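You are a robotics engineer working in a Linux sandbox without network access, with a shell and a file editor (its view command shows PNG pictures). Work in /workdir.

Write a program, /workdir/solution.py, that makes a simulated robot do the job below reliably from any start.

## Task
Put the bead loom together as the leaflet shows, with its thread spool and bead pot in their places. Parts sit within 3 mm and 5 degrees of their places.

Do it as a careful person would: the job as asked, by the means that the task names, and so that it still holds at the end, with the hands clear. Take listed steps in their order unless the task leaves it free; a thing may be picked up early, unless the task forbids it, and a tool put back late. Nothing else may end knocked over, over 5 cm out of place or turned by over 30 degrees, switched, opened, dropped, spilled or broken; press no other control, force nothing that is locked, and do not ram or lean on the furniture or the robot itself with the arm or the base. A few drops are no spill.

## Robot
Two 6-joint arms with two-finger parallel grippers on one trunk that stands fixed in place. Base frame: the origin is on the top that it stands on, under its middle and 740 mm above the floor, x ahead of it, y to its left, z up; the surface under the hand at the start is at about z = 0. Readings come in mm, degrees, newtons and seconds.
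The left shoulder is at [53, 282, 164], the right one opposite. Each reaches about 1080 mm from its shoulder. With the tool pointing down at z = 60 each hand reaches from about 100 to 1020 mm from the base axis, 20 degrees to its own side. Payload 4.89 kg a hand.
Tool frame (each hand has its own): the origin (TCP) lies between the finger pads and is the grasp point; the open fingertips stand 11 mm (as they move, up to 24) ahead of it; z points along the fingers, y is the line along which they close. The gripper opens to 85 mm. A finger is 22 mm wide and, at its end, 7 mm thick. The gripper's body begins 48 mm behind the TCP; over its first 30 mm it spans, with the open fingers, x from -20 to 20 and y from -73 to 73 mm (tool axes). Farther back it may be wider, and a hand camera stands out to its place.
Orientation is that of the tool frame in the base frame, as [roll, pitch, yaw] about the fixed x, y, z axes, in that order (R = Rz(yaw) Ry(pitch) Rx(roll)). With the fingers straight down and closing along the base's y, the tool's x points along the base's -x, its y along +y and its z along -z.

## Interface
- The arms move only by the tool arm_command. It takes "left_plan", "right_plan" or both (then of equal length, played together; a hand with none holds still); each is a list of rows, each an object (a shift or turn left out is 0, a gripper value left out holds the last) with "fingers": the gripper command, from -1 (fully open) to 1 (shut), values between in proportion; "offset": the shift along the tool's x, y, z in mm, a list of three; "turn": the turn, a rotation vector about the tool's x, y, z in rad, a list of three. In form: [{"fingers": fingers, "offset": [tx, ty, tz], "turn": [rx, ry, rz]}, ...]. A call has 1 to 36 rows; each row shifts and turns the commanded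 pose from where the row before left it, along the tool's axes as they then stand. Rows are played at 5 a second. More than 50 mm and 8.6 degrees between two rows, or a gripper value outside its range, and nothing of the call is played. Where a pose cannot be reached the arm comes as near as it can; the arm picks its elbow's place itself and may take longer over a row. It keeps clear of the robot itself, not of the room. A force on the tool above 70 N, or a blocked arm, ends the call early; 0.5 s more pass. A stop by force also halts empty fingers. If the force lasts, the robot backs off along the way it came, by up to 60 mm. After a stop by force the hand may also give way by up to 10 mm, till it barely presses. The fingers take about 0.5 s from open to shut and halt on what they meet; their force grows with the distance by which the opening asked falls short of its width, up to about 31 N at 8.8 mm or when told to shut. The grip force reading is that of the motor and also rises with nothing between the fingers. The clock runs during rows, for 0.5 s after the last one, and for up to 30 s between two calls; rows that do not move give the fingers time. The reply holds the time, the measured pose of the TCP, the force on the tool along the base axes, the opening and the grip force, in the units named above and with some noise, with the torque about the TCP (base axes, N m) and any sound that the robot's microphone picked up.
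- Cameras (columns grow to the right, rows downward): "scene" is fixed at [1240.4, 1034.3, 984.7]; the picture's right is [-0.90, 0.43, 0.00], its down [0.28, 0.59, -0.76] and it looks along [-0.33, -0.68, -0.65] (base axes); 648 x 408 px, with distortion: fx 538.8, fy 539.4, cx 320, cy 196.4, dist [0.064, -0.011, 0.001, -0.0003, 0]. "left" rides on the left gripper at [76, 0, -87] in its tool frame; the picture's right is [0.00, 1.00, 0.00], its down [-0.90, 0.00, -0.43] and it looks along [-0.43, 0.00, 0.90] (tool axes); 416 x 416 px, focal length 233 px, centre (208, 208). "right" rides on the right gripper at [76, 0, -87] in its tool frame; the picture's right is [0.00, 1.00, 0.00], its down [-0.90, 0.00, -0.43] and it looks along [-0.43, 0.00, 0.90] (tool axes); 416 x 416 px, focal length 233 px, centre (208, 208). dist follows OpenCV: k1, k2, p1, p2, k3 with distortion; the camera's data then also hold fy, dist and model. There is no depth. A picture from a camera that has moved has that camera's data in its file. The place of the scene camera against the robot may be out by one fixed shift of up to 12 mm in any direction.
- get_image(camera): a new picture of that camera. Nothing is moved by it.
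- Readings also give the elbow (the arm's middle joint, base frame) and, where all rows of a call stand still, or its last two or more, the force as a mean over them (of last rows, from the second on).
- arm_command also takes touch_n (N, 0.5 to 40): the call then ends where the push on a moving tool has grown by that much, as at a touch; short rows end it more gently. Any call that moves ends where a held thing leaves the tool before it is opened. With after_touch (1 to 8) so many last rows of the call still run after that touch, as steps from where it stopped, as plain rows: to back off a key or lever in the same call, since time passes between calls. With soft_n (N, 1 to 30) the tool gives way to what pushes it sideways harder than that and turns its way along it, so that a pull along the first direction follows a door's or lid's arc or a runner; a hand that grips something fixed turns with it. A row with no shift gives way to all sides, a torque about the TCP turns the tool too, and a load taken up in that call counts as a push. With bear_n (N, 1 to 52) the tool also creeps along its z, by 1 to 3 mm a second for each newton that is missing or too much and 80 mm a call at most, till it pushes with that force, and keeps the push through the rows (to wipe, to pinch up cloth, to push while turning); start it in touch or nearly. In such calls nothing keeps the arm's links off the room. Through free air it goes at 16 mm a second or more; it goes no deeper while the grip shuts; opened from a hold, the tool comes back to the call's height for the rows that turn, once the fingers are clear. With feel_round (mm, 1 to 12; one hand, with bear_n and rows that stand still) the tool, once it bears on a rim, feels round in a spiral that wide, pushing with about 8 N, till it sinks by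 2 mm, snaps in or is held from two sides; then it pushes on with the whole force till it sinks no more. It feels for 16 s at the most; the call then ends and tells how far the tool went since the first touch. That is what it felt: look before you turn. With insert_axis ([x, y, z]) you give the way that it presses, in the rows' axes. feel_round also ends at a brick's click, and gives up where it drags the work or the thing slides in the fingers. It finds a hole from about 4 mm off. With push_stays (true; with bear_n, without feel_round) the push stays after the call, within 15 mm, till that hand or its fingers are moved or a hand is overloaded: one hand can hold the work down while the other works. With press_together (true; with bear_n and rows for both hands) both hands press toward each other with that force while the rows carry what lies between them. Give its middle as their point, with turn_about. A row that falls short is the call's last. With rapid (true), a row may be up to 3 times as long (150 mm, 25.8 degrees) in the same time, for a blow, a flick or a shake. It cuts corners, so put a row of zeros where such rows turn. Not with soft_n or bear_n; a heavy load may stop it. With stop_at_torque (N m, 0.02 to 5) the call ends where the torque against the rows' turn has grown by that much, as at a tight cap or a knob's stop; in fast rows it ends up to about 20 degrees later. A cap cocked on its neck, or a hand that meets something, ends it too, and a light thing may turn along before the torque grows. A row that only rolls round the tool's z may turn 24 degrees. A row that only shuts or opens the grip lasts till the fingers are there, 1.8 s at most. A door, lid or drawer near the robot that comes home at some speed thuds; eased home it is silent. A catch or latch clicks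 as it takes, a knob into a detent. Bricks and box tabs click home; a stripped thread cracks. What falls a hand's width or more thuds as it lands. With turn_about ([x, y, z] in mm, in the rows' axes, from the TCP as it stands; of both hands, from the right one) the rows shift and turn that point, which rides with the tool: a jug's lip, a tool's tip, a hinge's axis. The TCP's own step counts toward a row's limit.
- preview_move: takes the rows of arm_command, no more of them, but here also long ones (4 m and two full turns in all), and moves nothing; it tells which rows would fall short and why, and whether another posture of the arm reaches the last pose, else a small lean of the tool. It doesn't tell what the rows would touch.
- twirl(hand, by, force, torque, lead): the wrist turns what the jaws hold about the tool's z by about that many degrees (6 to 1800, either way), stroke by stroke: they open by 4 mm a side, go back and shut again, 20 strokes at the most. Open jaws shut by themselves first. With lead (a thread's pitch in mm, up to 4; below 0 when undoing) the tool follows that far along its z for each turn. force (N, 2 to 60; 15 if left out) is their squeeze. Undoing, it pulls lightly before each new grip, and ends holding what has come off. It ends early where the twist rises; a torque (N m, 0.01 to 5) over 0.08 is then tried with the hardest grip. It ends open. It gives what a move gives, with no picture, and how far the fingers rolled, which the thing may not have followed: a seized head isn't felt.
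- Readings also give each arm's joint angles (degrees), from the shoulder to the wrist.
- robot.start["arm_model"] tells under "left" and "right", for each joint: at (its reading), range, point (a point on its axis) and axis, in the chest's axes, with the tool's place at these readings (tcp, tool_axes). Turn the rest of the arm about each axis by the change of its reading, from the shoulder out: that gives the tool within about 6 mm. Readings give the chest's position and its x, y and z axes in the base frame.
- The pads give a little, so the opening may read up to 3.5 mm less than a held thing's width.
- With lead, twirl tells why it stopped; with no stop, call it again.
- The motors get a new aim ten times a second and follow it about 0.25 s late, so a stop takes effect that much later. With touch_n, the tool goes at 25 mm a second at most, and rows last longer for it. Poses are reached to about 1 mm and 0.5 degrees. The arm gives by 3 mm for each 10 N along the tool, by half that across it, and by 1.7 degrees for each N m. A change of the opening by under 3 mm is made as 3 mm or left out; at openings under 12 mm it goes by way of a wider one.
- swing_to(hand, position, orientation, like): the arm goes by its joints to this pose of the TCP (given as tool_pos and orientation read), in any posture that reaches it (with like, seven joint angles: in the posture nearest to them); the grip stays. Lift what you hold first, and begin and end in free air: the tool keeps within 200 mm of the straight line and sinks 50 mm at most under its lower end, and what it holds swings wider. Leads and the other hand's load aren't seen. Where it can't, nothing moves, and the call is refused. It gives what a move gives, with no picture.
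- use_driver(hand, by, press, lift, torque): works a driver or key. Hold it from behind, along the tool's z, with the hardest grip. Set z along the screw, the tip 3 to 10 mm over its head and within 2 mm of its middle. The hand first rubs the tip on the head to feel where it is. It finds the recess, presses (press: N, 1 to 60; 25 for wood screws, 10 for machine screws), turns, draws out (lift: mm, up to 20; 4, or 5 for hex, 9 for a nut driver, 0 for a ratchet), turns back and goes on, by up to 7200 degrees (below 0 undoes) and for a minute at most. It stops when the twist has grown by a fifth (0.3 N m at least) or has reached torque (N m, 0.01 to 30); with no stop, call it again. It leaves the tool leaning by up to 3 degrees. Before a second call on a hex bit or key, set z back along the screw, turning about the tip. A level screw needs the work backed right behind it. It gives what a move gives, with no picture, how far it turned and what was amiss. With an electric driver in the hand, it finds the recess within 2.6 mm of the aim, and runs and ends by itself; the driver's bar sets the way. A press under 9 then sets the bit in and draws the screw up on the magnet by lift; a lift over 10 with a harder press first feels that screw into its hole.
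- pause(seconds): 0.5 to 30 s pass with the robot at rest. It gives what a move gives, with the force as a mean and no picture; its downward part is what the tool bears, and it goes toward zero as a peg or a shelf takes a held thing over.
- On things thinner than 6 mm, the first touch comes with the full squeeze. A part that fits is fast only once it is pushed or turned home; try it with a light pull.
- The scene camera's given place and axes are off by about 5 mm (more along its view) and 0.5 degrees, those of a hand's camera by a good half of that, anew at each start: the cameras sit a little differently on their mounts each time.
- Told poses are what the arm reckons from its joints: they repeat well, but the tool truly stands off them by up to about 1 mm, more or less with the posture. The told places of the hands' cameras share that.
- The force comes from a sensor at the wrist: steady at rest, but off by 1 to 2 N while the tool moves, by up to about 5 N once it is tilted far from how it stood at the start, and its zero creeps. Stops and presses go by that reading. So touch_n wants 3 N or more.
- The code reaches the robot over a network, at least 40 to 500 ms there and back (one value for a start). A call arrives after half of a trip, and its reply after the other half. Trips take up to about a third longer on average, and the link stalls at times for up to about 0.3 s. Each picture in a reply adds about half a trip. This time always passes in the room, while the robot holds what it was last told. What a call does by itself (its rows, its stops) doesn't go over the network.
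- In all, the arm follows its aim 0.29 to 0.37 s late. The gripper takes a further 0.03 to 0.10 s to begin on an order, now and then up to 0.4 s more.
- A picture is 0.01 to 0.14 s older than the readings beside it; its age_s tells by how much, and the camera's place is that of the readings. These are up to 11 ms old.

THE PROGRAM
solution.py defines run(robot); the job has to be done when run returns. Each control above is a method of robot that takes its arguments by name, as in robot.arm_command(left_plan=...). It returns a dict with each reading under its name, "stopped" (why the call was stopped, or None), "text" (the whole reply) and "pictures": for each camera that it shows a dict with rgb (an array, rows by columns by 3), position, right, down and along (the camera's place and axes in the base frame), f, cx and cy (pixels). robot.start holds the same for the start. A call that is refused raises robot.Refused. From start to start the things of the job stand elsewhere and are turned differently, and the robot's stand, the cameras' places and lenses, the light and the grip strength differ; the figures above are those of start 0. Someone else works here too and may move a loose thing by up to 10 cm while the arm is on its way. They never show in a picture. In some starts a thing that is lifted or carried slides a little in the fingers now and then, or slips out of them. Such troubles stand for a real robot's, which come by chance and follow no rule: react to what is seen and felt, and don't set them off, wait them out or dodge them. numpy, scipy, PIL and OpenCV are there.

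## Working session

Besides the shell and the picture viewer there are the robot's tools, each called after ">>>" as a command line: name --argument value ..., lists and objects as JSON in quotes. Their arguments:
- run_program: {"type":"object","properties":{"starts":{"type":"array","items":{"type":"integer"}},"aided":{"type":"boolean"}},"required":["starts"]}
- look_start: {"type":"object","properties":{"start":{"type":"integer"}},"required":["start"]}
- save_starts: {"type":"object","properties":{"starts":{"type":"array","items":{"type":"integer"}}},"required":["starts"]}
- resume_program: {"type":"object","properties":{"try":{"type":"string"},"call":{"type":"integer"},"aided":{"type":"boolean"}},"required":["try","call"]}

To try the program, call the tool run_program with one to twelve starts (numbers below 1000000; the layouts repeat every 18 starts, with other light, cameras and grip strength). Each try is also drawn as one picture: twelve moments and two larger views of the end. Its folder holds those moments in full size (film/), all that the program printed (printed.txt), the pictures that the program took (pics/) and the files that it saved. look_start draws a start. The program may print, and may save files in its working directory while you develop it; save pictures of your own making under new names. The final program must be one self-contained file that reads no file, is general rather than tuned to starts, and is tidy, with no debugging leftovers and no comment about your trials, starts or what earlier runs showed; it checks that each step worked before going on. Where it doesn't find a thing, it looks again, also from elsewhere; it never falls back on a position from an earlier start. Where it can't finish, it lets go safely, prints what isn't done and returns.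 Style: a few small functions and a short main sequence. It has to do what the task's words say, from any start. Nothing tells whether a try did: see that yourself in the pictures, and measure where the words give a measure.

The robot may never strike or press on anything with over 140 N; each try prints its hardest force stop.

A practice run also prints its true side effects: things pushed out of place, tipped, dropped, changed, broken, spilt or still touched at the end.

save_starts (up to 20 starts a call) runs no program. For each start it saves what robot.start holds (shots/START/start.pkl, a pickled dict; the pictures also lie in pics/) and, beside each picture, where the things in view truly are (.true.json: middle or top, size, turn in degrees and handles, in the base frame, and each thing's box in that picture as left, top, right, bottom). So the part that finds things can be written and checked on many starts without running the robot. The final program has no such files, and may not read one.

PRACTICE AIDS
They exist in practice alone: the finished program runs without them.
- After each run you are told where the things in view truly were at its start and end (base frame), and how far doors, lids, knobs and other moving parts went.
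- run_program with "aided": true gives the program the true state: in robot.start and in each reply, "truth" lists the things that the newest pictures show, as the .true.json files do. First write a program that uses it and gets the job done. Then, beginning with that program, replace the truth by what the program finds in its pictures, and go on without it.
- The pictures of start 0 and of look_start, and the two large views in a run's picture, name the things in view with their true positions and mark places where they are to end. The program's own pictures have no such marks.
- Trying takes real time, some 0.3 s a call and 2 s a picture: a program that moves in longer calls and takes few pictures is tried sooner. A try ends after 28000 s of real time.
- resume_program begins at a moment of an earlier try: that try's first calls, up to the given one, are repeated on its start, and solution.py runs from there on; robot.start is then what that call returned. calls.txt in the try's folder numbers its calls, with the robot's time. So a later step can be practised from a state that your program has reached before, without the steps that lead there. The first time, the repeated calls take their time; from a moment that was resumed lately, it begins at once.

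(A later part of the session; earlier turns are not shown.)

```bash
cd /workdir; ls; wc -l src/*; diff -r src /tmp/src_034 && echo same; cat src/g_job.py
```

```text
dev
log.txt
montage.py
pics
runs
shots
solution.py
solution_all.py
src
start0
v
  191 src/a_geo.py
  160 src/b_kit.py
   77 src/c_arm.py
  498 src/d_see.py
   85 src/d_wroom.py
  278 src/e_plan.py
  112 src/e_shove.py
  105 src/e_tactics.py
  122 src/f_hand.py
  263 src/g_job.py
 1891 total
same


# ---------------------------------------------------------------- the job

LOOKOUTS = [(450, -260, 450, 0, 0), (480, -520, 430, 0, 15), (720, -560, 310, 35, -20), (820, -560, 310, 100, -20),
            (820, -200, 310, 100, -20), (720, -30, 310, 35, -20), (820, -300, 310, -100, -20)]


class Job:
    def __init__(self, robot):
        self.hands, self.room = {side: Hand(robot, side) for side in SIDES}, Room()
        self.planner, self.chance = Planner(self.room), np.random.default_rng(0)
        self.busy = None        # the hand that is out over the table
        self.homes = {}         # where each leaflet stood before it was first moved
        self.missed = []        # kinds and poses of things that did not show from close by
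        self.looks = 0

    def use(self, side):
        """Parks the other hand, so that this one has the table to itself."""
        if self.busy and self.busy.side != side:
            self.park()
        self.busy = self.hands[side]
        return self.busy

    def park(self):
        if self.busy:
            self.busy.travel(hover(self.busy.side, *PARKED), self.room.things)
        self.busy = None

    def look_round(self, side):
        """Pictures of one half of the table, from other places each time."""
        hand, views = self.use(side), []
        hand.set_gap(0)
        for lookout in LOOKOUTS:
            change = self.chance.uniform(-1, 1, 5) * [30, 50, 0, 20, 0] * (self.looks > 0)
            with suppress(Setback):
                hand.travel(hover(side, *(lookout + change)), self.room.things)
                views.append(hand.view())
        if hand.camera.grey is None:
            hand.camera.grey = commonest_grey(views)
        return views

    def survey(self):
        """Finds out where everything is, looking again while something is missing."""
        views = [self.busy.view()] if self.busy else []
        for _ in range(3):
            views += [view for side in sorted(SIDES, key=lambda side: self.hands[side] is not self.busy)
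                      for view in self.look_round(side)]
            self.looks += 1
            self.room.take_stock(views)
            audit("survey", self.room)
            if not self.room.missing():
                break

    def confirm(self, thing, view):
        """Corrects a thing's pose from close by. One that hardly shows is believed once a survey finds it again."""
        missed_here = any(kind == thing.kind and max(mismatch(kind, thing.pose, pose)) < 7
                          for kind, pose in self.missed)
        if not self.room.recheck(thing, [view]) and not missed_here:
            self.missed.append((thing.kind, thing.pose))
            raise Surprise(f"the {thing.kind} is not where it should be")

    def inspect(self, part, view):
        """Corrects the pose of a part, and first that of what it sits in."""
        holder = seat_of(part, self.room.things)[0]
        for thing in [holder, part] if holder else [part]:
            self.confirm(thing, view)

    def take(self, hand, transfer):
        """Takes hold of a part, if it lies as planned. Tells whether it did."""
        part, grip = transfer.part, transfer.grip
        planned, symmetry = part.pose, inverse(part.pose) @ transfer.source
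        holder = seat_of(part, self.room.things)[0]
        hand.set_gap(grip.opening)
        hand.travel(transfer.source @ grip.tool @ shift(0, 0, -BACK_OFF), self.room.things)
        self.inspect(part, hand.view())
        audit("before grip", self.room, part)
        if max(mismatch(part.kind, part.pose, planned)) > 7 or seat_of(part, self.room.things)[0] is not holder:
            return False
        part.pose = part.pose @ symmetry
        hand.grasp(part, grip)
        return True

    def aim(self, hand, holder):
        """Looks at how the held part lies in the fingers, and at the thing that it is to go into."""
        part, view = hand.held, hand.view()
        part.pose = hand.pose @ inverse(hand.grip.tool)
        merit, pose = locate_held(part, hand.pose, view, self.room.besides(part))
        if merit > FOUND:
            part.pose = pose
        hand.hold = inverse(hand.pose) @ part.pose
        if holder:
            self.confirm(holder, view)
        audit("aiming", self.room, part, *[holder] * bool(holder))

    def is_down(self, hand, height):
        """Whether the held part is seated with the hand this far above its place, as it may slide in the fingers."""
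        if height > MOST_SLIP[hand.held.kind]:
            return False
        if height < LOWEST_RIM:
            return True
        part, view, others = hand.held, hand.view(), self.room.besides(hand.held)
        seated, *above = (locate_held(Thing(part.kind, moved(part.pose, -slid * UP)), hand.pose, view, others)[0]
                          for slid in (height, max(height - ENTRY[part.kind], 0), 0))
        note("  is_down", round(seated, 2), above)
        return seated > max(above)

    def line_up(self, hand, target, holder):
        """Brings the held part close over a target, aiming anew on the way down. Gives the target as last seen."""
        kind = hand.held.kind
        frame = holder or Thing(kind, target)
        place = inverse(frame.pose) @ target
        hand.travel(hand.tool_over(target, RISE[kind]), self.room.things)
        for height in (RISE[kind], ENTRY[kind] + 5):
            hand.slide(hand.tool_over(frame.pose @ place, height), 5, touch_n=4)
            self.aim(hand, holder)
        target = frame.pose @ place
        hand.slide(hand.tool_over(target, hand.height_over(target)), 3)
        return target

    def put_down(self, hand, target):
        """Lowers the held part onto a target by touch, feeling for the seat if it is one, and lets go of it there."""
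        part, entry = hand.held, ENTRY[hand.held.kind]
        holder = seat_of(Thing(part.kind, target), self.room.things)[0]
        target = self.line_up(hand, target, holder)
        hand.slide(hand.tool_over(target, -8), 2, touch_n=4)
        note("first touch", round(hand.height_over(target), 1))
        askew = part.kind == "plate" and hand.height_over(target) > entry + 2.5      # it could wedge in its slot
        if holder and hand.height_over(target) > 3 and not askew:      # a harder press would turn it in the fingers
            hand.command([{}, {}], bear_n=3, feel_round=4, insert_axis=(-hand.pose[2, :3]).tolist())
        height = hand.height_over(target)
        note("height", round(height, 1))
        if holder and not self.is_down(hand, height):
            hand.slide(moved(hand.pose, entry * UP), 5)
            raise Setback(f"the {part.kind} does not go in")
        self.room.in_doubt |= height > 3
        part.pose = target
        hand.release(hand.grip.opening, BACK_OFF)

    def set_aside(self, hand, source):
        """Stands the held part on the table, where it comes straight and can be taken afresh; else at its source."""
        part = hand.held
        hand.slide(moved(hand.pose, 25 * UP), 5)
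        spots = self.planner.stopovers(part, upright=True, count=60)
        spot = plan_set_down(hand.side, part, hand.grip, spots, self.room.things)
        note("==== ASIDE", spot)
        self.put_down(hand, source if spot is None else spot)

    def transfer(self, transfer):
        """Moves a part to its target and checks it there; a part that does not get there is set aside."""
        hand, part = self.use(transfer.side), transfer.part
        if not self.take(hand, transfer):
            return
        source = part.pose
        if part is self.planner.hemmed_in:
            self.planner.hemmed_in = None
        try:
            hand.slide(moved(hand.pose, RISE[part.kind] * UP), 6)
            self.put_down(hand, transfer.target)
        except Setback:
            if hand.held:
                self.set_aside(hand, source)
            else:
                part.pose = source
            raise
        self.inspect(part, hand.view())
        audit("released", self.room, part)

    def shove(self, shove):
        """Pinches a leaflet by its top edge and slides it along its way."""
        hand, leaflet, grip = self.use(shove.side), shove.leaflet, shove.grip
        hand.set_gap(grip.opening)
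        hand.travel(leaflet.pose @ grip.tool @ shift(0, 0, -PINCH_BACK_OFF), self.room.things)
        self.homes.setdefault(leaflet, leaflet.pose)
        audit("before pinch", self.room, leaflet, shot=hand)
        hand.grasp(leaflet, grip)
        way = moved(shove.way, SKIM * UP) @ grip.tool
        hand.slide(moved(hand.pose, SKIM * UP), 4)
        if hand.follow(np.vstack([[hand.pose], way[3:]]), 20, touch_n=8):
            raise Setback("the leaflet met something on its way")
        self.room.in_doubt |= hand.side_load > 4
        hand.slide(moved(way[-1], -(SKIM + 4) * UP), 3, touch_n=5)
        if near(shove.way[-1])(grounded(leaflet.pose)) > 25:
            raise Setback("the leaflet did not get to its place")
        leaflet.pose = shove.way[-1]
        hand.release(grip.opening, PINCH_BACK_OFF)
        audit("shoved", self.room, leaflet, shot=hand)

    def assemble(self):
        """Takes the next step in building the loom. Tells whether there was one."""
        parts, seats = self.room.open_work()
        if not parts:
            return False
        move = next(filter(None, self.planner.choices(parts, seats, clearings(self.room, self.homes))), None)
        note("==== PLAN", parts[0].kind, move and (move.transfer.part.kind, move.transfer.side, round(move.cost, 1), move.transfer.source[:3, 3], move.transfer.target[:3, 3], [tool[:3, 2] for tool in move.transfer.tools], [(s.side, s.way[-1][:2, 3]) for s in move.shoves]), bool(self.planner.hemmed_in))
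        if move and move.shoves:
            self.shove(move.shoves[0])
        elif move:
            try:
                self.transfer(move.transfer)
            except Setback as setback:
                self.planner.failed += [] if isinstance(setback, Surprise) else [move.transfer]
                raise
        return bool(move)

    def displaced(self, by):
        return [leaflet for leaflet, home in self.homes.items() if near(home)(leaflet.pose) > by]

    def tidy(self):
        """Slides a leaflet back to where it stood, the one moved last if it can. Tells whether there was one."""
        shoves = [plan_shove(leaflet, near(self.homes[leaflet]), self.room.things, self.room)
                  for leaflet in self.displaced(28)[::-1]]
        shoves = [shove for shove in shoves if shove and near(shove.way[0])(shove.way[-1]) > 12]
        if shoves:
            self.shove(min(shoves, key=lambda shove: near(self.homes[shove.leaflet])(shove.way[-1]) > 25))
        return bool(shoves)

    def let_go(self):
        """Gets the busy hand free: sets down what it still holds, opens and backs away."""
        hand = self.busy
        if hand and hand.held:
            with suppress(Setback):
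                hand.slide(moved(hand.pose, -hand.held.middle * UP), 4, touch_n=4)
        if hand:
            with suppress(Setback):
                hand.release(hand.gap + 12, BACK_OFF)
        for leaflet in self.room.all("leaflet"):
            leaflet.pose = grounded(leaflet.pose)

    def persist(self, step, tries):
        """Repeats a step while there is one to take, taking stock anew after each setback."""
        for _ in range(tries):
            try:
                if self.room.in_doubt:
                    self.survey()
                if not step():
                    return
            except Setback as setback:
                print(f"Setback: {setback}.")
                note("SETBACK", setback)
                self.let_go()
                self.room.in_doubt = True

    def undone(self):
        """What the last look showed to be left to do."""
        room = self.room
        seated = [part.kind for base in room.all("base") for part in room.riders(base)]
        lacking = {kind: len(places) - seated.count(kind) for kind, places in PLACES.items()}
        lacking["leaflet"] = len(self.displaced(45))
        return [f"{count} x {kind} not in place" for kind, count in lacking.items() if count > 0]


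def run(robot):
    job = Job(robot)
    for _ in range(3):
        job.persist(job.assemble, 30)
        job.persist(job.tidy, 10)
        job.room.in_doubt = True
        job.persist(job.park, 3)
        if not job.undone():
            print("The loom is put together.")
            return
    print("Not done:", "; ".join(job.undone()))
```

```bash
cd /workdir; cat solution.py; ls runs | tail -15; sed -n 215,240p runs/034_start224/calls.txt; cat src/f_hand.py
```

```text
def run(robot):
    print(robot.start["text"])
    g=robot.get_image(camera="scene")
    print([(t['name'][:9],t['centre'],t['yaw'],t['tilt']) for t in g["truth"] if t['centre'][0]>850 and abs(t['centre'][1])<120])
032_start216
033_start211
033_start216
033_start217
034_start220
034_start221
034_start222
034_start223
034_start224
034_start225
034_start226
034_start227
034_start228
034_start229
035_start224
215 633.6 s get_image
216 635.2 s arm_command
217 638.5 s arm_command
218 640.0 s arm_command
219 643.1 s arm_command
220 645.1 s arm_command
221 650.0 s arm_command
222 652.0 s arm_command
223 653.3 s arm_command
224 653.5 s get_image
225 656.9 s arm_command
226 657.2 s get_image
227 659.0 s arm_command
228 662.1 s arm_command
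229 671.4 s arm_command
230 672.9 s arm_command
231 675.6 s arm_command
232 675.9 s get_image
233 678.5 s arm_command
234 681.3 s arm_command
235 681.6 s get_image
236 683.2 s arm_command
237 687.8 s arm_command
238 688.1 s get_image
239 691.1 s arm_command
240 691.4 s get_image


# ---------------------------------------------------------------- moving

class Setback(Exception):
    """A step did not work out."""


class Surprise(Setback):
    """A step was sound, but a thing slipped or was not where it had been."""


def straight(start, end):
    """Poses along the straight way from one pose to another."""
    return np.array([start @ step_pose(share * step_between(start, end)) for share in np.linspace(0, 1, 9)])


def rows_along(poses, stride):
    """Rows that lead through closely spaced poses, gently at both ends and by at most stride mm each."""
    steps = np.array([step_between(a, b) for a, b in zip(poses, poses[1:])])
    lengths = np.maximum(np.linalg.norm(steps[:, :3], axis=1), 330 * np.linalg.norm(steps[:, 3:], axis=1))
    ends = np.r_[0, np.cumsum(lengths + 1e-6)]
    count = int(np.ceil(ends[-1] / stride)) + 2 * (ends[-1] > stride)
    speeds = np.minimum(np.minimum(np.arange(count), np.arange(count)[::-1]) + 1, 3)
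    stops = np.interp(np.r_[0, np.cumsum(speeds)] / speeds.sum() * ends[-1], ends, np.arange(len(ends)))
    index = np.minimum(stops.astype(int), len(steps) - 1)
    poses = [poses[i] @ step_pose((stop - i) * steps[i]) for i, stop in zip(index, stops)]
    steps = [step_between(a, b).tolist() for a, b in zip(poses, poses[1:])]
    return [{"offset": step[:3], "turn": step[3:]} for step in steps]


class Hand:
    """One arm with its gripper and camera."""

    def __init__(self, robot, side):
        self.robot, self.side, self.reading, self.camera = robot, side, robot.start, Camera()
        self.held = self.grip = self.hold = None      # the thing in the fingers, its grip, its pose in the tool

    @property
    def pose(self):
        return shift(*self.reading[self.side + "_tool_pos"]) @ turn("xyz", *self.reading[self.side + "_orientation"])

    @property
    def gap(self):
        return self.reading[self.side + "_finger_gap"]

    @property
    def side_load(self):
        return np.hypot(*self.reading[self.side + "_force"][:2])

    def tool_over(self, target, height):
        """The tool's pose that has the held thing this far above a target."""
        return moved(target, height * UP) @ inverse(self.hold)

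    def height_over(self, target):
        return self.held.pose[2, 3] - target[2, 3]

    def command(self, rows, **options):
        """Plays the rows; tells whether they ended at a touch."""
        for first in range(0, len(rows), 36):
            try:
                self.reading = self.robot.arm_command(**{self.side + "_plan": rows[first:first + 36]}, **options)
            except self.robot.Refused as refusal:
                raise Setback(f"the {self.side} arm refused a move: {refusal}")
            note(self.side, self.reading["time"], len(rows), options, self.pose[:3, 3].round(1), self.gap, self.reading[self.side + "_force"], (self.reading["stopped"] or "")[:110])
            stop = self.reading["stopped"] or ""
            if self.held:
                self.held.pose = self.pose @ self.hold
                if self.gap < self.grip.width / 2 or "left the tool" in stop:
                    kind, self.held = self.held.kind, None
                    raise Surprise(f"the {kind} slipped out of the fingers")
            if "as was asked" in stop:
                return True
            if stop and "feel_round" not in options:
                raise Setback(f"the {self.side} arm {stop}")
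        return False

    def follow(self, poses, stride, **options):
        """Moves through closely spaced poses; tells whether it ended at a touch."""
        return self.command(rows_along(poses, stride) + [{}], **options)

    def slide(self, pose, stride=15.0, **options):
        return self.follow(straight(self.pose, pose), stride, **options)

    def travel(self, pose, things):
        """Moves to a pose by a way that is clear of the things."""
        balls = finger_balls(round(self.gap))
        if self.held:
            balls = np.vstack([balls, balls_of(Thing(self.held.kind, self.hold).solids())])
        start, end = joints_for(self.side, self.pose, 12), joints_for(self.side, pose, 6)
        others = [thing for thing in things if thing is not self.held]
        route = np.isfinite(start + end).all() and find_route(self.side, start, end, balls, others)
        if not route:
            raise Setback(f"the {self.side} arm has no free way")
        for a, b in zip([start] + route, route):
            self.follow(arm_at(self.side, joint_line(a, b))[0], 32 if self.held else 45)
        if np.linalg.norm(self.pose[:3, 3] - pose[:3, 3]) > 10:
            raise Setback(f"the {self.side} arm fell short")

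    def set_gap(self, gap):
        self.command([{"fingers": float(np.clip(1 - gap / 42.5, -1, 1))}, {}])

    def grasp(self, thing, grip):
        """Moves in on a thing by touch, and shuts the fingers on it."""
        tool = thing.pose @ grip.tool
        self.slide(tool @ shift(0, 0, -45))
        self.slide(tool, 5, touch_n=4)
        if np.linalg.norm(self.pose[:3, 3] - tool[:3, 3]) > 5:
            raise Setback(f"the fingers met something on their way to the {thing.kind}")
        self.set_gap(0)
        if not max(grip.width - 6, 1) < self.gap < grip.width + 3:
            raise Setback(f"the fingers did not shut on the {thing.kind}")
        self.held, self.grip, self.hold = thing, grip, inverse(grip.tool)

    def release(self, opening, back_off):
        self.held = None
        self.set_gap(opening)
        self.slide(self.pose @ shift(0, 0, -back_off), 10)

    def view(self):
        picture = self.robot.get_image(camera=self.side)["pictures"][self.side]
        return View(picture, self.camera, [solid.at(self.pose, 1) for solid in finger_solids(self.gap) + PALM])
```

>>> resume_program --try "034_start224" --call 229 --aided true

```text
start 224: the program ran to its end; ended at 672 s after 1 calls; force stops 0; side effects: jc leaflet was pushed out of place; bl roller1 is still touched; picture: runs/036_start224/film.png
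truly, at the start (base frame, mm): loom base middle [896.0, -28.0, 26.0], turned 176.0 degrees; notched side plate middle [903.0, -289.0, 46.0], turned 15.0 degrees; notched side plate middle [891.0, -244.0, 46.0], turned 15.0 degrees; notched side plate middle [879.0, -200.0, 46.0], turned 15.0 degrees; notched side plate middle [867.0, -156.0, 46.0], turned 15.0 degrees; wooden roller middle [769.0, 248.0, 11.0], turned -132.0 degrees; steel warp bar middle [871.0, 480.0, 6.0], turned -32.0 degrees; wooden roller middle [970.0, 482.0, 11.0], turned -144.0 degrees; steel warp bar middle [712.0, 374.0, 6.0], turned 4.0 degrees; purple thread spool middle [863.0, -413.0, 19.0], turned 34.0 degrees; orange bead pot middle [825.0, 375.0, 18.0], turned -79.0 degrees; leaflet middle [554.0, 285.0, 133.0], turned -90.0 degrees; jump ring wire spool middle [400.0, -670.0, 75.0], turned 180.0 degrees; green gemstone middle [308.0, 374.0, 12.0], turned -90.0 degrees; blue gemstone middle [308.0, 267.0, 13.0], turned -90.0 degrees; jar lid middle [500.0, -890.0, 128.0], turned 180.0 degrees
truly, at the end (base frame, mm): loom base middle [896.0, -27.0, 26.0], turned 175.0 degrees; notched side plate middle [788.0, 25.0, 49.0], turned 175.0 degrees; notched side plate middle [780.0, -58.0, 49.0], turned 174.0 degrees; notched side plate middle [1007.0, -78.0, 52.0], turned -5.0 degrees; notched side plate middle [1015.0, 6.0, 52.0], turned -5.0 degrees; wooden roller middle [770.0, -14.0, 56.0], turned 174.0 degrees; steel warp bar middle [871.0, 480.0, 6.0], turned -32.0 degrees; wooden roller middle [1026.0, -37.0, 58.0], turned 175.0 degrees; steel warp bar middle [712.0, 374.0, 6.0], turned 4.0 degrees; purple thread spool middle [931.0, -30.0, 39.0], turned 12.0 degrees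; orange bead pot middle [859.0, -24.0, 30.0], turned 164.0 degrees; slotted stand middle [884.0, -220.0, 8.0], turned 105.0 degrees; jump ring wire spool middle [400.0, -670.0, 75.0], turned 180.0 degrees; roller rest middle [919.0, 362.0, 12.0], turned 92.0 degrees
time: 671.4
left_tool_pos: [1014.2, -32.1, 72.3]
left_orientation: [-139.5, -8.0, -101.7]
left_force: [3.4, -1.4, -0.5]
left_mean force: [2.41, -0.1, 1.29]
left_wrist_torque: [0.0, 0.0, 0.01]
left_finger_gap: 21.6
left_gripper_force: 28.1
left_joint angles: [17.6, 82.2, 0.0, 12.6, 136.0, 87.8, 99.7]
left_elbow: [459.1, 286.1, 222.0]
right_tool_pos: [400.3, -559.4, 450.1]
right_orientation: [-179.9, 0.1, -179.8]
right_force: [0.6, 0.1, 0.0]
right_mean force: [0.63, 0.11, -0.03]
right_wrist_torque: [0.0, 0.09, 0.0]
right_finger_gap: 44.8
right_gripper_force: 0.1
right_joint angles: [-43.6, -17.9, 0.0, 89.5, 71.8, 90.0, -43.9]
right_elbow: [-29.0, -324.9, 569.0]
left joints allow a turn about the tool's z of: [270.0, -70.0]
the left tool went since the first touch: [6.3, 0.8, 1.3]
chest position: [-0.1, -0.1, 164.0]
chest axes: [[1.0, 0.0, 0.0], [0.0, 1.0, 0.0], [0.0, 0.0, 1.0]]
stopped in row 2 (left hand): it sank and bears again, or is held from two sides; the commanded pose is now the measured one
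[('loom base', [896.0, -27.0, 26.0], 175.0, 0), ('notched s', [1007.0, -78.0, 52.0], -5.0, 7), ('notched s', [1015.0, 6.0, 52.0], -5.0, 7), ('wooden ro', [1026.0, -37.0, 58.0], 175.0, 16), ('purple th', [931.0, -30.0, 39.0], 12.0, 0), ('orange be', [859.0, -24.0, 30.0], 164.0, 0)]
```

```bash
cd /workdir; cat dev/lg.py; cat dev/z.py | head -80; ls runs/034_start224; cat src/b_kit.py
```

```text
#!/usr/bin/env python3
# compact log view: lg.py run-glob [v]
import sys,re,glob
for d in sorted(glob.glob('/workdir/runs/'+sys.argv[1])):
    out=[]; L=open(d+'/log.txt').read().split('\n'); V=len(sys.argv)>2
    for l in L:
        w=l.split()
        if 'PLAN' in l:
            l=re.sub(r'np.float64|array','',l); m=re.search(r"PLAN (\w+) \('(\w+)', \(([\d.]+)\)",l)
            out.append('\n%s %s'%(w[0],'%s %s %s'%(m[1],m[2][0],m[3]) if m else l[10:40])+('' if l.rstrip().endswith('[]') else ' +shove%d'%(l.count("('")-1)))
        elif 'AUDIT' in l:
            bad=[x for x in w[2:] if '!!' in x or (V and ':' in x and 'survey' not in l) or re.search(r't\d+',x) and ':' in x and int(re.search(r't(\d+)',x.split('/')[1])[1])>4]
            if 'MISSING' in l: bad.append(l[l.index('MISSING'):])
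            if bad or 'survey' in l: out.append(('\n%s '%w[0] if 'survey' in l else '')+'[%s %s]'%(w[2] if w[2]!='before' else w[3],' '.join(bad)))
        elif 'first touch' in l[:18]: out.append('f'+w[-1])
        elif w[1:2]==['height']: out.append('h'+w[-1])
        elif 'SETBACK' in l or 'is_down' in l or 'Error' in l or w[1:2]==['END']: out.append('<'+re.sub(r'np.float\d+|\d{4,}(?=\))','',' '.join(w))+'>')
    s=' '.join(out); s=re.sub(r'f(\S+) h\1( |$)',r'h\1 ',s)
    print('=====',d.split('/')[-1],s.replace(' \n','\n') if V else s.replace(' \n',' | '))


# ---- development harness
import pickle, time, traceback, warnings
warnings.filterwarnings('ignore','Gimbal')
np.set_printoptions(precision=1,suppress=True,linewidth=200)
LOG=open('log.txt','w'); T0=time.time()
def note(*a):
    a=[np.r_[x[:3,3],Rotation.from_matrix(x[:3,:3]).as_euler('xyz',degrees=True)] if isinstance(x,np.ndarray) and x.shape==(4,4) else x for x in a]
    print('%4.0f'%(time.time()-T0),*a,file=LOG,flush=True)
NAMES={'loom base':'base','notched side plate':'plate','wooden roller':'roller','steel warp bar':'bar','purple thread spool':'spool','orange bead pot':'pot','leaflet':'leaflet','slotted stand':'stand','roller rest':'rest'}
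SHOTS=[]; EVENTS=[]; JOB=[]
def off(thing,truth):
    c=[t for t in truth if NAMES.get(t['name'])==thing.kind]
    if not c: return thing.kind+':?'
    m=thing.middle+{'base':0,'leaflet':0}.get(thing.kind,0)*UP
    t=min(c,key=lambda t:np.linalg.norm(t['centre']-m)); d=m-t['centre']
    if thing.kind=='leaflet': d[2]=0
    ax=thing.pose[:3,2] if thing.kind in('roller','bar') else thing.pose[:3,0]
    a=np.degrees(np.arctan2(ax[1],ax[0]))-t['yaw']+90*(thing.kind in('roller','bar'))+180*(thing.kind=='plate')
    per=360 if thing.kind in('base','plate','leaflet') else 180
    a=0 if thing.kind in('pot','spool') else (a+per/2)%per-per/2
    return '%s:%.1f,%.1f,%.1f/%.1f'%(thing.kind,*d,a)+('t%d'%t['tilt'] if t['tilt']>1 and thing.kind not in('roller','bar') else '')+'!!'*int(np.linalg.norm(d)>5 or abs(a)>6)
def audit(tag,room,*things,shot=None):
    if shot: shot.view()
    EVENTS.append(dict(tag=tag,shot=len(SHOTS),things=[(t.kind,t.pose) for t in room.things],which=[room.things.index(t) for t in things if t in room.things],top=room.top if tag=='survey' else None,ground=room.ground if tag=='survey' else None))
    truth=[t for s in (SHOTS[-13:] if tag=='survey' else SHOTS[-1:]) for t in s['truth'] or []]
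    note('AUDIT',tag,*[off(t,truth) for t in things or room.things],*(['MISSING',room.missing()] if room.missing() else []))
_view=Hand.view
def view(self):
    r=self.robot.get_image(camera=self.side)
    SHOTS.append(dict(hand=self.side,name='x',pic=r['pictures'][self.side],T=self.pose,gap=self.gap,truth=r.get('truth'),held=self.held and (self.held.kind,self.hold),mount=self.camera.mount,grey=self.camera.grey,things=[(t.kind,t.pose) for t in JOB[0].room.things]))
    note('shot',len(SHOTS)-1)
    return View(r['pictures'][self.side],self.camera,[solid.at(self.pose,1) for solid in finger_solids(self.gap)+PALM])
Hand.view=view
_init=Job.__init__
def init(self,robot): _init(self,robot); JOB.append(self)
Job.__init__=init
_run=run
def run(robot):
    try: _run(robot)
    except Exception: note(traceback.format_exc()); raise
    finally:
        pickle.dump(SHOTS,open('shots.pkl','wb')); pickle.dump(EVENTS,open('events.pkl','wb')); note('END')
calls.txt
film
film.png
pics
printed.txt
solution.py


# ---------------------------------------------------------------- the kit

BASE_TOP, SLOT_X, SLOT_Y, SLOT_FLOOR = 20.0, 112.0, 42.0, 8.0
PEG_X, PEG_TOP, WELL_X, WELL_FLOOR = -36.0, 52.0, 36.0, 12.0
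RACK_X, RACK_FLOOR = (-69, -23, 23, 69), 5.0
LOW_NOTCH, HIGH_NOTCH = (-14.0, 44.0), (16.5, 71.5)      # middle and floor, from a plate's foot


def rod(body, diameter, axle, cap, cap_diameter):
    ends = [solid for side in (-1, 1) for solid in (drum("brass", axle, (side * 34.6, side * 50)),
                                                    drum(cap, cap_diameter, (side * 50, side * 58.4)))]
    return [drum(body, diameter, (-34.6, 34.6))] + ends


def comb(*teeth):
    return [box("teal", (left, right), (-6, 6), (0, top)) for left, right, top in teeth]


def cradle(x, width):
    """The two forks on which the rest takes a rod."""
    spans = [(-width / 2, width / 2, 18), (-width / 2 - 4.5, -width / 2, 24), (width / 2, width / 2 + 4.5, 24)]
    return [box("walnut", (x + left, x + right), (y - 3.5, y + 3.5), (6, top))
            for left, right, top in spans for y in (-42, 42)]


SHAPES = {
    "base": [box("wood", (-155, 155), (-64, 64), (0, BASE_TOP)), drum("brass", 5, (BASE_TOP, PEG_TOP), PEG_X),
             drum("well", 41.7, (BASE_TOP - 1, BASE_TOP + 0.01), WELL_X)]
            + [box("slot", (x - 30.4, x + 30.4), (y - 6.4, y + 6.4), (BASE_TOP - 1, BASE_TOP + 0.01))
               for x in (-SLOT_X, SLOT_X) for y in (-SLOT_Y, SLOT_Y)],
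    "plate": comb((-30, -18.7, 55), (-18.7, -9.2, 44), (-9.2, 4, 55),
                  (4, 12.8, 82), (12.8, 20.4, 71.5), (20.4, 30, 82)),
    "roller": rod("wood", 22, 8, "red", 23),
    "bar": rod("steel", 12, 6, "brass", 10),
    "spool": [drum("purple", 31.5, (3, 35)), drum("white", 32, (0, 3)), drum("white", 32, (35, 38))],
    "pot": [drum("orange", 40, (27, 35)), drum("glass", 38, (0, 27))],
    "stand": [box("walnut", (-92, 92), (-42, 42), (0, 15))],
    "rest": [box("walnut", (-94, 94), (-50, 50), (0, 6))]
            + cradle(-69.5, 9.5) + cradle(-18, 9.5) + cradle(30, 7.5) + cradle(72, 7.5),
    "leaflet": [slab("card", (-210, 210), (-96.5, 0), (55, 265), 3), box("card", (-210, 210), (-96.5, 96.5), (0, 3))]
               + [slab("unknown", (x - 2, x + 2), (70, -9), (-10, 160), 40) for x in (-126, 126)],
}
BOUNDS = {kind: bounding_box(solids) for kind, solids in SHAPES.items()}
RODS = ("roller", "bar")
STOCK = {"base": 1, "leaflet": 2, "rest": 1, "stand": 1, "plate": 4, "spool": 1, "pot": 1, "roller": 2, "bar": 2}


@dataclass(eq=False)
class Thing:
    kind: str
    pose: np.ndarray
    parts: list = field(default_factory=list)      # things that are sought together with it, posed in its frame

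    def solids(self):
        solids = SHAPES[self.kind] + [solid for part in self.parts for solid in part.solids()]
        return [solid.at(self.pose) for solid in solids]

    @property
    def middle(self):
        return (self.pose @ BOUNDS[self.kind].pose)[:3, 3]


def mismatch(kind, pose, other):
    """How many mm and degrees lie between two poses of a thing, leaving aside turns that don't show."""
    away = np.linalg.norm(Thing(kind, pose).middle - Thing(kind, other).middle)
    cosines = np.diag(pose[:3, :3].T @ other[:3, :3])
    cosine = {"pot": cosines[2], "stand": abs(cosines[0])}.get(kind, (cosines.sum() - 1) / 2)
    if kind in RODS + ("spool",):
        cosine = abs(cosines[2])
    return away, np.degrees(np.arccos(np.clip(cosine, -1, 1)))


def nudged(kind, poses, steps):
    """Poses of a thing after steps along and about the base axes, taken at its middle."""
    middles = poses @ BOUNDS[kind].pose[:, 3]
    motions = step_pose(steps)
    motions[..., :3, 3] += middles[..., :3] - (motions[..., :3, :3] @ middles[..., :3, None])[..., 0]
    return motions @ poses


def resting(kind, *attitudes):
    """Poses of a thing that lies on the table, turned in these ways."""
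    return np.array([shift(0, 0, -corners_of(Thing(kind, pose).solids())[:, 2].min()) @ pose for pose in attitudes])


ATTITUDES = {kind: np.eye(4)[None] for kind in SHAPES} | {
    "plate": resting("plate", np.eye(4), turn("x", 90), turn("x", -90), turn("y", 90), turn("y", -90)),
    "roller": resting("roller", turn("x", 90)), "bar": resting("bar", turn("x", 90)),
    "spool": resting("spool", np.eye(4), turn("x", 90)),
    "pot": resting("pot", np.eye(4), turn("x", 90), turn("x", 180))}


def slot_pose(end, side):
    """A plate's place in the base's frame: tall side towards the middle."""
    return shift(end * SLOT_X, side * SLOT_Y, SLOT_FLOOR) @ turn("z", 90 + 90 * end)


def notch_pose(end, notch, axle):
    """A rod's place in the base's frame: across the two plates at one end."""
    return shift(end * (SLOT_X - notch[0]), 0, SLOT_FLOOR + notch[1] + axle / 2) @ turn("x", 90)


PLACES = {      # in the leaflet's order
    "plate": [slot_pose(end, side) for end in (-1, 1) for side in (-1, 1)],
    "spool": [shift(PEG_X, 0, BASE_TOP)],
    "pot": [shift(WELL_X, 0, WELL_FLOOR)],
    "roller": [notch_pose(end, LOW_NOTCH, 8) for end in (-1, 1)],
    "bar": [notch_pose(end, HIGH_NOTCH, 6) for end in (-1, 1)],
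}
RACK = [shift(x, 0, RACK_FLOOR) @ turn("z", angle) for angle in (90, -90) for x in RACK_X]
SEATS = {"base": PLACES, "stand": {"plate": RACK}}


def seats_in(holder, kind):
    return [holder.pose @ place for place in SEATS.get(holder.kind, {}).get(kind, [])]


def sits_at(part, seat):
    """Whether a part is in a seat. One that has not dropped in lies at least 7 mm off."""
    away, turned = mismatch(part.kind, part.pose, seat)
    return away < 4.5 and turned < 6


def free_seats(kind, holders, things):
    """The seats for this kind of part in the holders that none of the things takes up."""
    return [seat for holder in holders for seat in seats_in(holder, kind)
            if all(mismatch(kind, thing.pose, seat)[0] > 4.5 for thing in things if thing.kind == kind)]


def seat_of(part, things):
    """The thing that a part sits in and its seat there, or None twice."""
    seats = ((holder, seat) for holder in things for seat in seats_in(holder, part.kind))
    return next(((holder, seat) for holder, seat in seats if sits_at(part, seat)), (None, None))


def distances(points, things, far):
    """How far points lie from the table and from these things; what is farther than far is not told apart."""
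    flat = points.reshape(-1, 3)
    found = flat[:, 2].copy()
    for thing in things:
        bounds = BOUNDS[thing.kind].at(thing.pose)
        across = bounds.pose[:3, 1]
        close = np.flatnonzero(np.abs(flat @ across - bounds.pose[:3, 3] @ across) < bounds.half[1] + far)
        close = close[bounds.distance(flat[close]) < np.minimum(found[close], far)]
        for solid in thing.solids() if len(close) else ():
            found[close] = np.minimum(found[close], solid.distance(flat[close]))
    return found.reshape(points.shape[:-1])


def laid_down(kind, pose, things):
    """The pose in which a rod comes to rest on what lies under it."""
    stations = np.concatenate([solid.pose[2, 3] + np.linspace(-1, 1, 15) * solid.half[2] for solid in SHAPES[kind]])
    radii = np.repeat([solid.half[0] for solid in SHAPES[kind]], 15)
    axis, depths, slopes = pose[:3, 2], np.arange(0, 120, 0.25), np.linspace(-0.4, 0.4, 161)
    plumb_lines = pose[:3, 3] + stations[:, None, None] * axis - depths[:, None] * UP
    gaps = depths[(distances(plumb_lines, things, 1) < 0).argmax(1)] - radii
    drops = (gaps - np.outer(slopes, stations)).min(1)
    return nudged(kind, pose, np.r_[-drops.max() * UP, slopes[drops.argmax()] * np.cross(UP, axis)])
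```

```bash
cd /workdir; grep -n "ENTRY\|RISE\|MOST_SLIP\|LOWEST_RIM\|BACK_OFF" src/*.py | head -30; ls runs/*/log.txt | wc -l; for f in $(ls runs/*/log.txt | tail -60); do grep -H -A1 "first touch" $f | grep -B1 feel_round | cut -c1-200; done | head -80
```

```text
src/e_plan.py:80:BACK_OFF = 55.0
src/e_plan.py:82:ENTRY = {"plate": 12.0, "spool": 32.0, "pot": 8.0, "roller": 18.0, "bar": 14.0}
src/e_plan.py:83:MOST_SLIP = {"plate": 20.0, "spool": 25.0, "pot": 16.0, "roller": 3.0, "bar": 3.0}
src/e_plan.py:84:LOWEST_RIM = 8.0
src/e_plan.py:85:RISE = {kind: depth + 24 for kind, depth in ENTRY.items()}
src/e_plan.py:187:        self.stations = np.stack([tools, tools @ shift(0, 0, -BACK_OFF), shift(0, 0, RISE[kind]) @ tools], 2)
src/e_plan.py:243:    lifts = np.array([shift(0, 0, height) for height in (3, ENTRY[kind], RISE[kind])])
src/e_shove.py:7:PINCH_BACK_OFF = 85.0
src/e_shove.py:62:        reached = np.isfinite(joints_for(side, np.stack([tools, tools @ shift(0, 0, -PINCH_BACK_OFF)]), -3)).all((0, 2))
src/g_job.py:75:        hand.travel(transfer.source @ grip.tool @ shift(0, 0, -BACK_OFF), self.room.things)
src/g_job.py:98:        if height > MOST_SLIP[hand.held.kind]:
src/g_job.py:100:        if height < LOWEST_RIM:
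src/g_job.py:104:                          for slid in (height, max(height - ENTRY[part.kind], 0), 0))
src/g_job.py:113:        hand.travel(hand.tool_over(target, RISE[kind]), self.room.things)
src/g_job.py:114:        for height in (RISE[kind], ENTRY[kind] + 5):
src/g_job.py:123:        part, entry = hand.held, ENTRY[hand.held.kind]
src/g_job.py:138:        hand.release(hand.grip.opening, BACK_OFF)
src/g_job.py:158:            hand.slide(moved(hand.pose, RISE[part.kind] * UP), 6)
src/g_job.py:173:        hand.travel(leaflet.pose @ grip.tool @ shift(0, 0, -PINCH_BACK_OFF), self.room.things)
src/g_job.py:186:        hand.release(grip.opening, PINCH_BACK_OFF)
src/g_job.py:226:                hand.release(hand.gap + 12, BACK_OFF)
98
runs/019_start72/log.txt: 207 first touch 11.3
runs/019_start72/log.txt- 213 right 139.3 2 {'bear_n': 3, 'feel_round': 4, 'insert_axis': [0.02094241988335696, -0.0017449455865458582, 0.9997791607221713]} [ 882.9 -147.9   76.5] 12.0 [1.1, 1.0, 1.5]
--
runs/019_start72/log.txt: 244 first touch 10.6
runs/019_start72/log.txt- 248 right 194.8 2 {'bear_n': 3, 'feel_round': 4, 'insert_axis': [0.02268733357278136, 0.0034897529540916516, 0.999736518548601]} [ 798.7 -144.7   76.2] 12.0 [1.5, 0.6, 1.4] s
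--
runs/019_start72/log.txt: 273 first touch 9.1
runs/019_start72/log.txt- 281 right 247.6 2 {'bear_n': 3, 'feel_round': 4, 'insert_axis': [-0.17020949916603256, 0.008599197006494252, 0.9853703771701746]} [802.7  48.4  76.3] 12.0 [0.0, 1.4, 1.3] sto
--
runs/019_start72/log.txt: 320 first touch 12.5
runs/019_start72/log.txt- 325 right 331.3 2 {'bear_n': 3, 'feel_round': 4, 'insert_axis': [-0.3469356515732559, -0.0016369241616403024, 0.9378875061257238]} [886.1  64.4  62.1] 60.0 [0.3, 1.4, 2.5] st
--
runs/019_start72/log.txt: 359 first touch 30.3
runs/019_start72/log.txt- 364 right 399.0 2 {'bear_n': 3, 'feel_round': 4, 'insert_axis': [-0.34365969458561607, 0.0016390278364329935, 0.9390928217727323]} [839.9 -78.   55.6] 31.2 [1.8, 1.4, 1.8] st
runs/019_start73/log.txt: 195 first touch 10.5
runs/019_start73/log.txt- 199 right 120.8 2 {'bear_n': 3, 'feel_round': 4, 'insert_axis': [-0.010471784116245794, -0.00523567674020079, 0.9999314623645437]} [811.4 -51.3  76.9] 11.9 [0.4, -0.3, 1.1] s
--
runs/019_start73/log.txt: 224 first touch 9.8
runs/019_start73/log.txt- 232 right 166.2 2 {'bear_n': 3, 'feel_round': 4, 'insert_axis': [-0.008726535498373936, -0.0034905185019137005, 0.9999558309539396]} [727.1 -47.1  76.5] 11.9 [-0.1, 1.5, 0.4]
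--
runs/019_start73/log.txt: 260 first touch 10.6
runs/019_start73/log.txt- 264 right 223.1 2 {'bear_n': 3, 'feel_round': 4, 'insert_axis': [-0.02094241988335696, 0.0017449455865458617, 0.9997791607221714]} [733.2 145.   84.4] 11.9 [0.9, 0.2, 0.9] st
runs/019_start74/log.txt: 248 first touch 11.0
runs/019_start74/log.txt- 251 right 215.3 2 {'bear_n': 3, 'feel_round': 4, 'insert_axis': [-0.33380685923377096, 0.003290432854929415, 0.942635748197634]} [819.7 101.3  75.5] 12.0 [-0.5, 1.3, 0.8] sto
--
runs/019_start74/log.txt: 272 first touch 11.3
runs/019_start74/log.txt- 274 right 263.0 2 {'bear_n': 3, 'feel_round': 4, 'insert_axis': [0.18395135061272017, 0.001715544946714889, 0.9829338520537848]} [918.1 -95.8  62.8] 60.0 [-0.5, 0.9, 1.5] sto
--
runs/019_start74/log.txt: 311 first touch 12.1
runs/019_start74/log.txt- 315 right 350.9 2 {'bear_n': 3, 'feel_round': 4, 'insert_axis': [0.4999999999999999, 0.0015114987028135261, 0.8660240847526537]} [893.7 126.8  60.6] 60.0 [-1.1, 0.3, -0.1] st
--
runs/019_start74/log.txt: 335 first touch 10.2
runs/019_start74/log.txt- 345 right 407.1 2 {'bear_n': 3, 'feel_round': 4, 'insert_axis': [0.17708474031958324, -0.008588617910287321, 0.9841581328162342]} [870.3 -26.9  55.4] 30.4 [-0.7, -0.4, -0.2] 
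--
runs/019_start74/log.txt: 372 first touch 6.7
runs/019_start74/log.txt- 375 left 468.1 2 {'bear_n': 3, 'feel_round': 4, 'insert_axis': [0.0052359638314195805, -1.227316859253591e-16, 0.999986292247427]} [867.2  43.9  51. ] 40.1 [0.3, 1.0, 0.8] st
--
runs/019_start74/log.txt: 445 first touch 10.0
runs/019_start74/log.txt- 457 left 634.0 2 {'bear_n': 3, 'feel_round': 4, 'insert_axis': [0.01745240643728351, 0.001745062543934509, 0.9998461723016526]} [865.3 104.6 113.1] 12.0 [-1.5, 0.0, 2.9] 
runs/019_start75/log.txt: 200 first touch 12.4
runs/019_start75/log.txt- 205 right 130.1 2 {'bear_n': 3, 'feel_round': 4, 'insert_axis': [-0.003490651415223732, -0.0017453177327606496, 0.9999923845803572]} [ 885.  -144.7   76.6] 11.9 [0.0, 0.3, 0.
--
runs/019_start75/log.txt: 254 first touch 10.6
runs/019_start75/log.txt- 268 right 237.7 2 {'bear_n': 3, 'feel_round': 4, 'insert_axis': [-0.18566661538557716, 0.0017149819865022314, 0.9826112999391214]} [800.   46.2  77.1] 11.9 [-3.4, -5.0, 3.7] 
--
runs/019_start75/log.txt: 303 first touch 5.2
runs/019_start75/log.txt- 318 right 328.1 2 {'bear_n': 3, 'feel_round': 4, 'insert_axis': [-0.5075383629607042, -0.004511459120168426, 0.8616173494421847]} [884.5  52.4  72.4] 11.9 [-0.2, 1.2, 0.7] 
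--
runs/019_start75/log.txt: 403 first touch 30.3
runs/019_start75/log.txt- 410 right 469.4 2 {'bear_n': 3, 'feel_round': 4, 'insert_axis': [0.16160382110336116, -0.0051671408379359435, 0.9868421888328215]} [841.2 -80.8  56.8] 31.7 [1.6, -2.3, 1.7] 
--
runs/019_start75/log.txt: 431 first touch 17.6
runs/019_start75/log.txt- 434 right 513.8 2 {'bear_n': 3, 'feel_round': 4, 'insert_axis': [-0.34693565157325584, -0.006547646783103642, 0.9378660789201431]} [841.1 -12.4  62.8] 39.6 [0.2, -0.4, 1.7] s
runs/020_start76/log.txt: 308 first touch 10.4
runs/020_start76/log.txt- 312 right 169.3 2 {'bear_n': 3, 'feel_round': 4, 'insert_axis': [-0.3534748437792571, -0.003265309030078739, 0.9354383317847135]} [833.2  78.   75.4] 12.0 [0.0, 0.3, 1.2] sto
--
runs/020_start76/log.txt: 335 first touch 9.9
runs/020_start76/log.txt- 337 right 216.9 2 {'bear_n': 3, 'feel_round': 4, 'insert_axis': [0.19252196652590745, -0.003425350626313104, 0.9812866856215284]} [ 915.3 -126.4   62.3] 60.0 [0.6, -0.5, 0.8]
--
runs/020_start76/log.txt: 405 first touch 10.5
runs/020_start76/log.txt- 409 right 351.0 2 {'bear_n': 3, 'feel_round': 4, 'insert_axis': [0.5135412520581701, -0.005990374459402717, 0.8580439952871669]} [909.   97.6  61.4] 60.0 [0.0, 0.0, -0.3] sto
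--
runs/020_start76/log.txt: 455 first touch 6.8
runs/020_start76/log.txt- 458 right 434.4 2 {'bear_n': 3, 'feel_round': 4, 'insert_axis': [0.17020949916603256, 1.2067170179763664e-16, 0.9854078984834899]} [871.7 -50.7  50.6] 39.6 [-0.1, -0.2, 0.3] 
runs/020_start77/log.txt: 304 first touch 10.4
runs/020_start77/log.txt- 309 right 141.0 2 {'bear_n': 3, 'feel_round': 4, 'insert_axis': [0.024432178152653153, 0.001744807367545913, 0.9996999671491279]} [800.2 -55.4  75.8] 11.9 [0.0, -0.3, 0.8] st
--
runs/020_start77/log.txt: 335 first touch 9.6
runs/020_start77/log.txt- 351 right 203.6 2 {'bear_n': 3, 'feel_round': 4, 'insert_axis': [0.3222656952305111, -0.0016522138062366187, 0.9466478182867871]} [764.9 131.4  75.3] 11.9 [-1.4, -1.9, 2.4] 
--
runs/020_start77/log.txt: 376 first touch 9.0
runs/020_start77/log.txt- 393 right 269.4 2 {'bear_n': 3, 'feel_round': 4, 'insert_axis': [0.1753667260919871, 0.005154823042263949, 0.9844896846484382]} [869.1 -58.   61.4] 60.1 [1.7, 2.2, 2.0] 
--
runs/020_start77/log.txt: 460 first touch 9.6
runs/020_start77/log.txt- 474 right 416.8 2 {'bear_n': 3, 'feel_round': 4, 'insert_axis': [-0.3469356515732558, -0.0032738433369256074, 0.9378832206715532]} [833.3 159.8  62. ] 60.1 [-0.2, -2.0, 3.3] 
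--
runs/020_start77/log.txt: 605 first touch 6.6
runs/020_start77/log.txt- 608 left 633.1 2 {'bear_n': 3, 'feel_round': 4, 'insert_axis': [-0.17020949916603256, -1.249000902703301e-16, 0.98540789848349]} [808.8  75.6  50.8] 39.6 [0.8, -0.6, 0.6] sto
runs/020_start78/log.txt: 297 first touch 16.1
runs/020_start78/log.txt- 311 right 146.9 2 {'bear_n': 3, 'feel_round': 4, 'insert_axis': [0.003490651415223732, 0.001745317732760649, 0.9999923845803574]} [ 851.7 -173.2   92.7] 12.0 [-4.5, -2.5, 4.3
```

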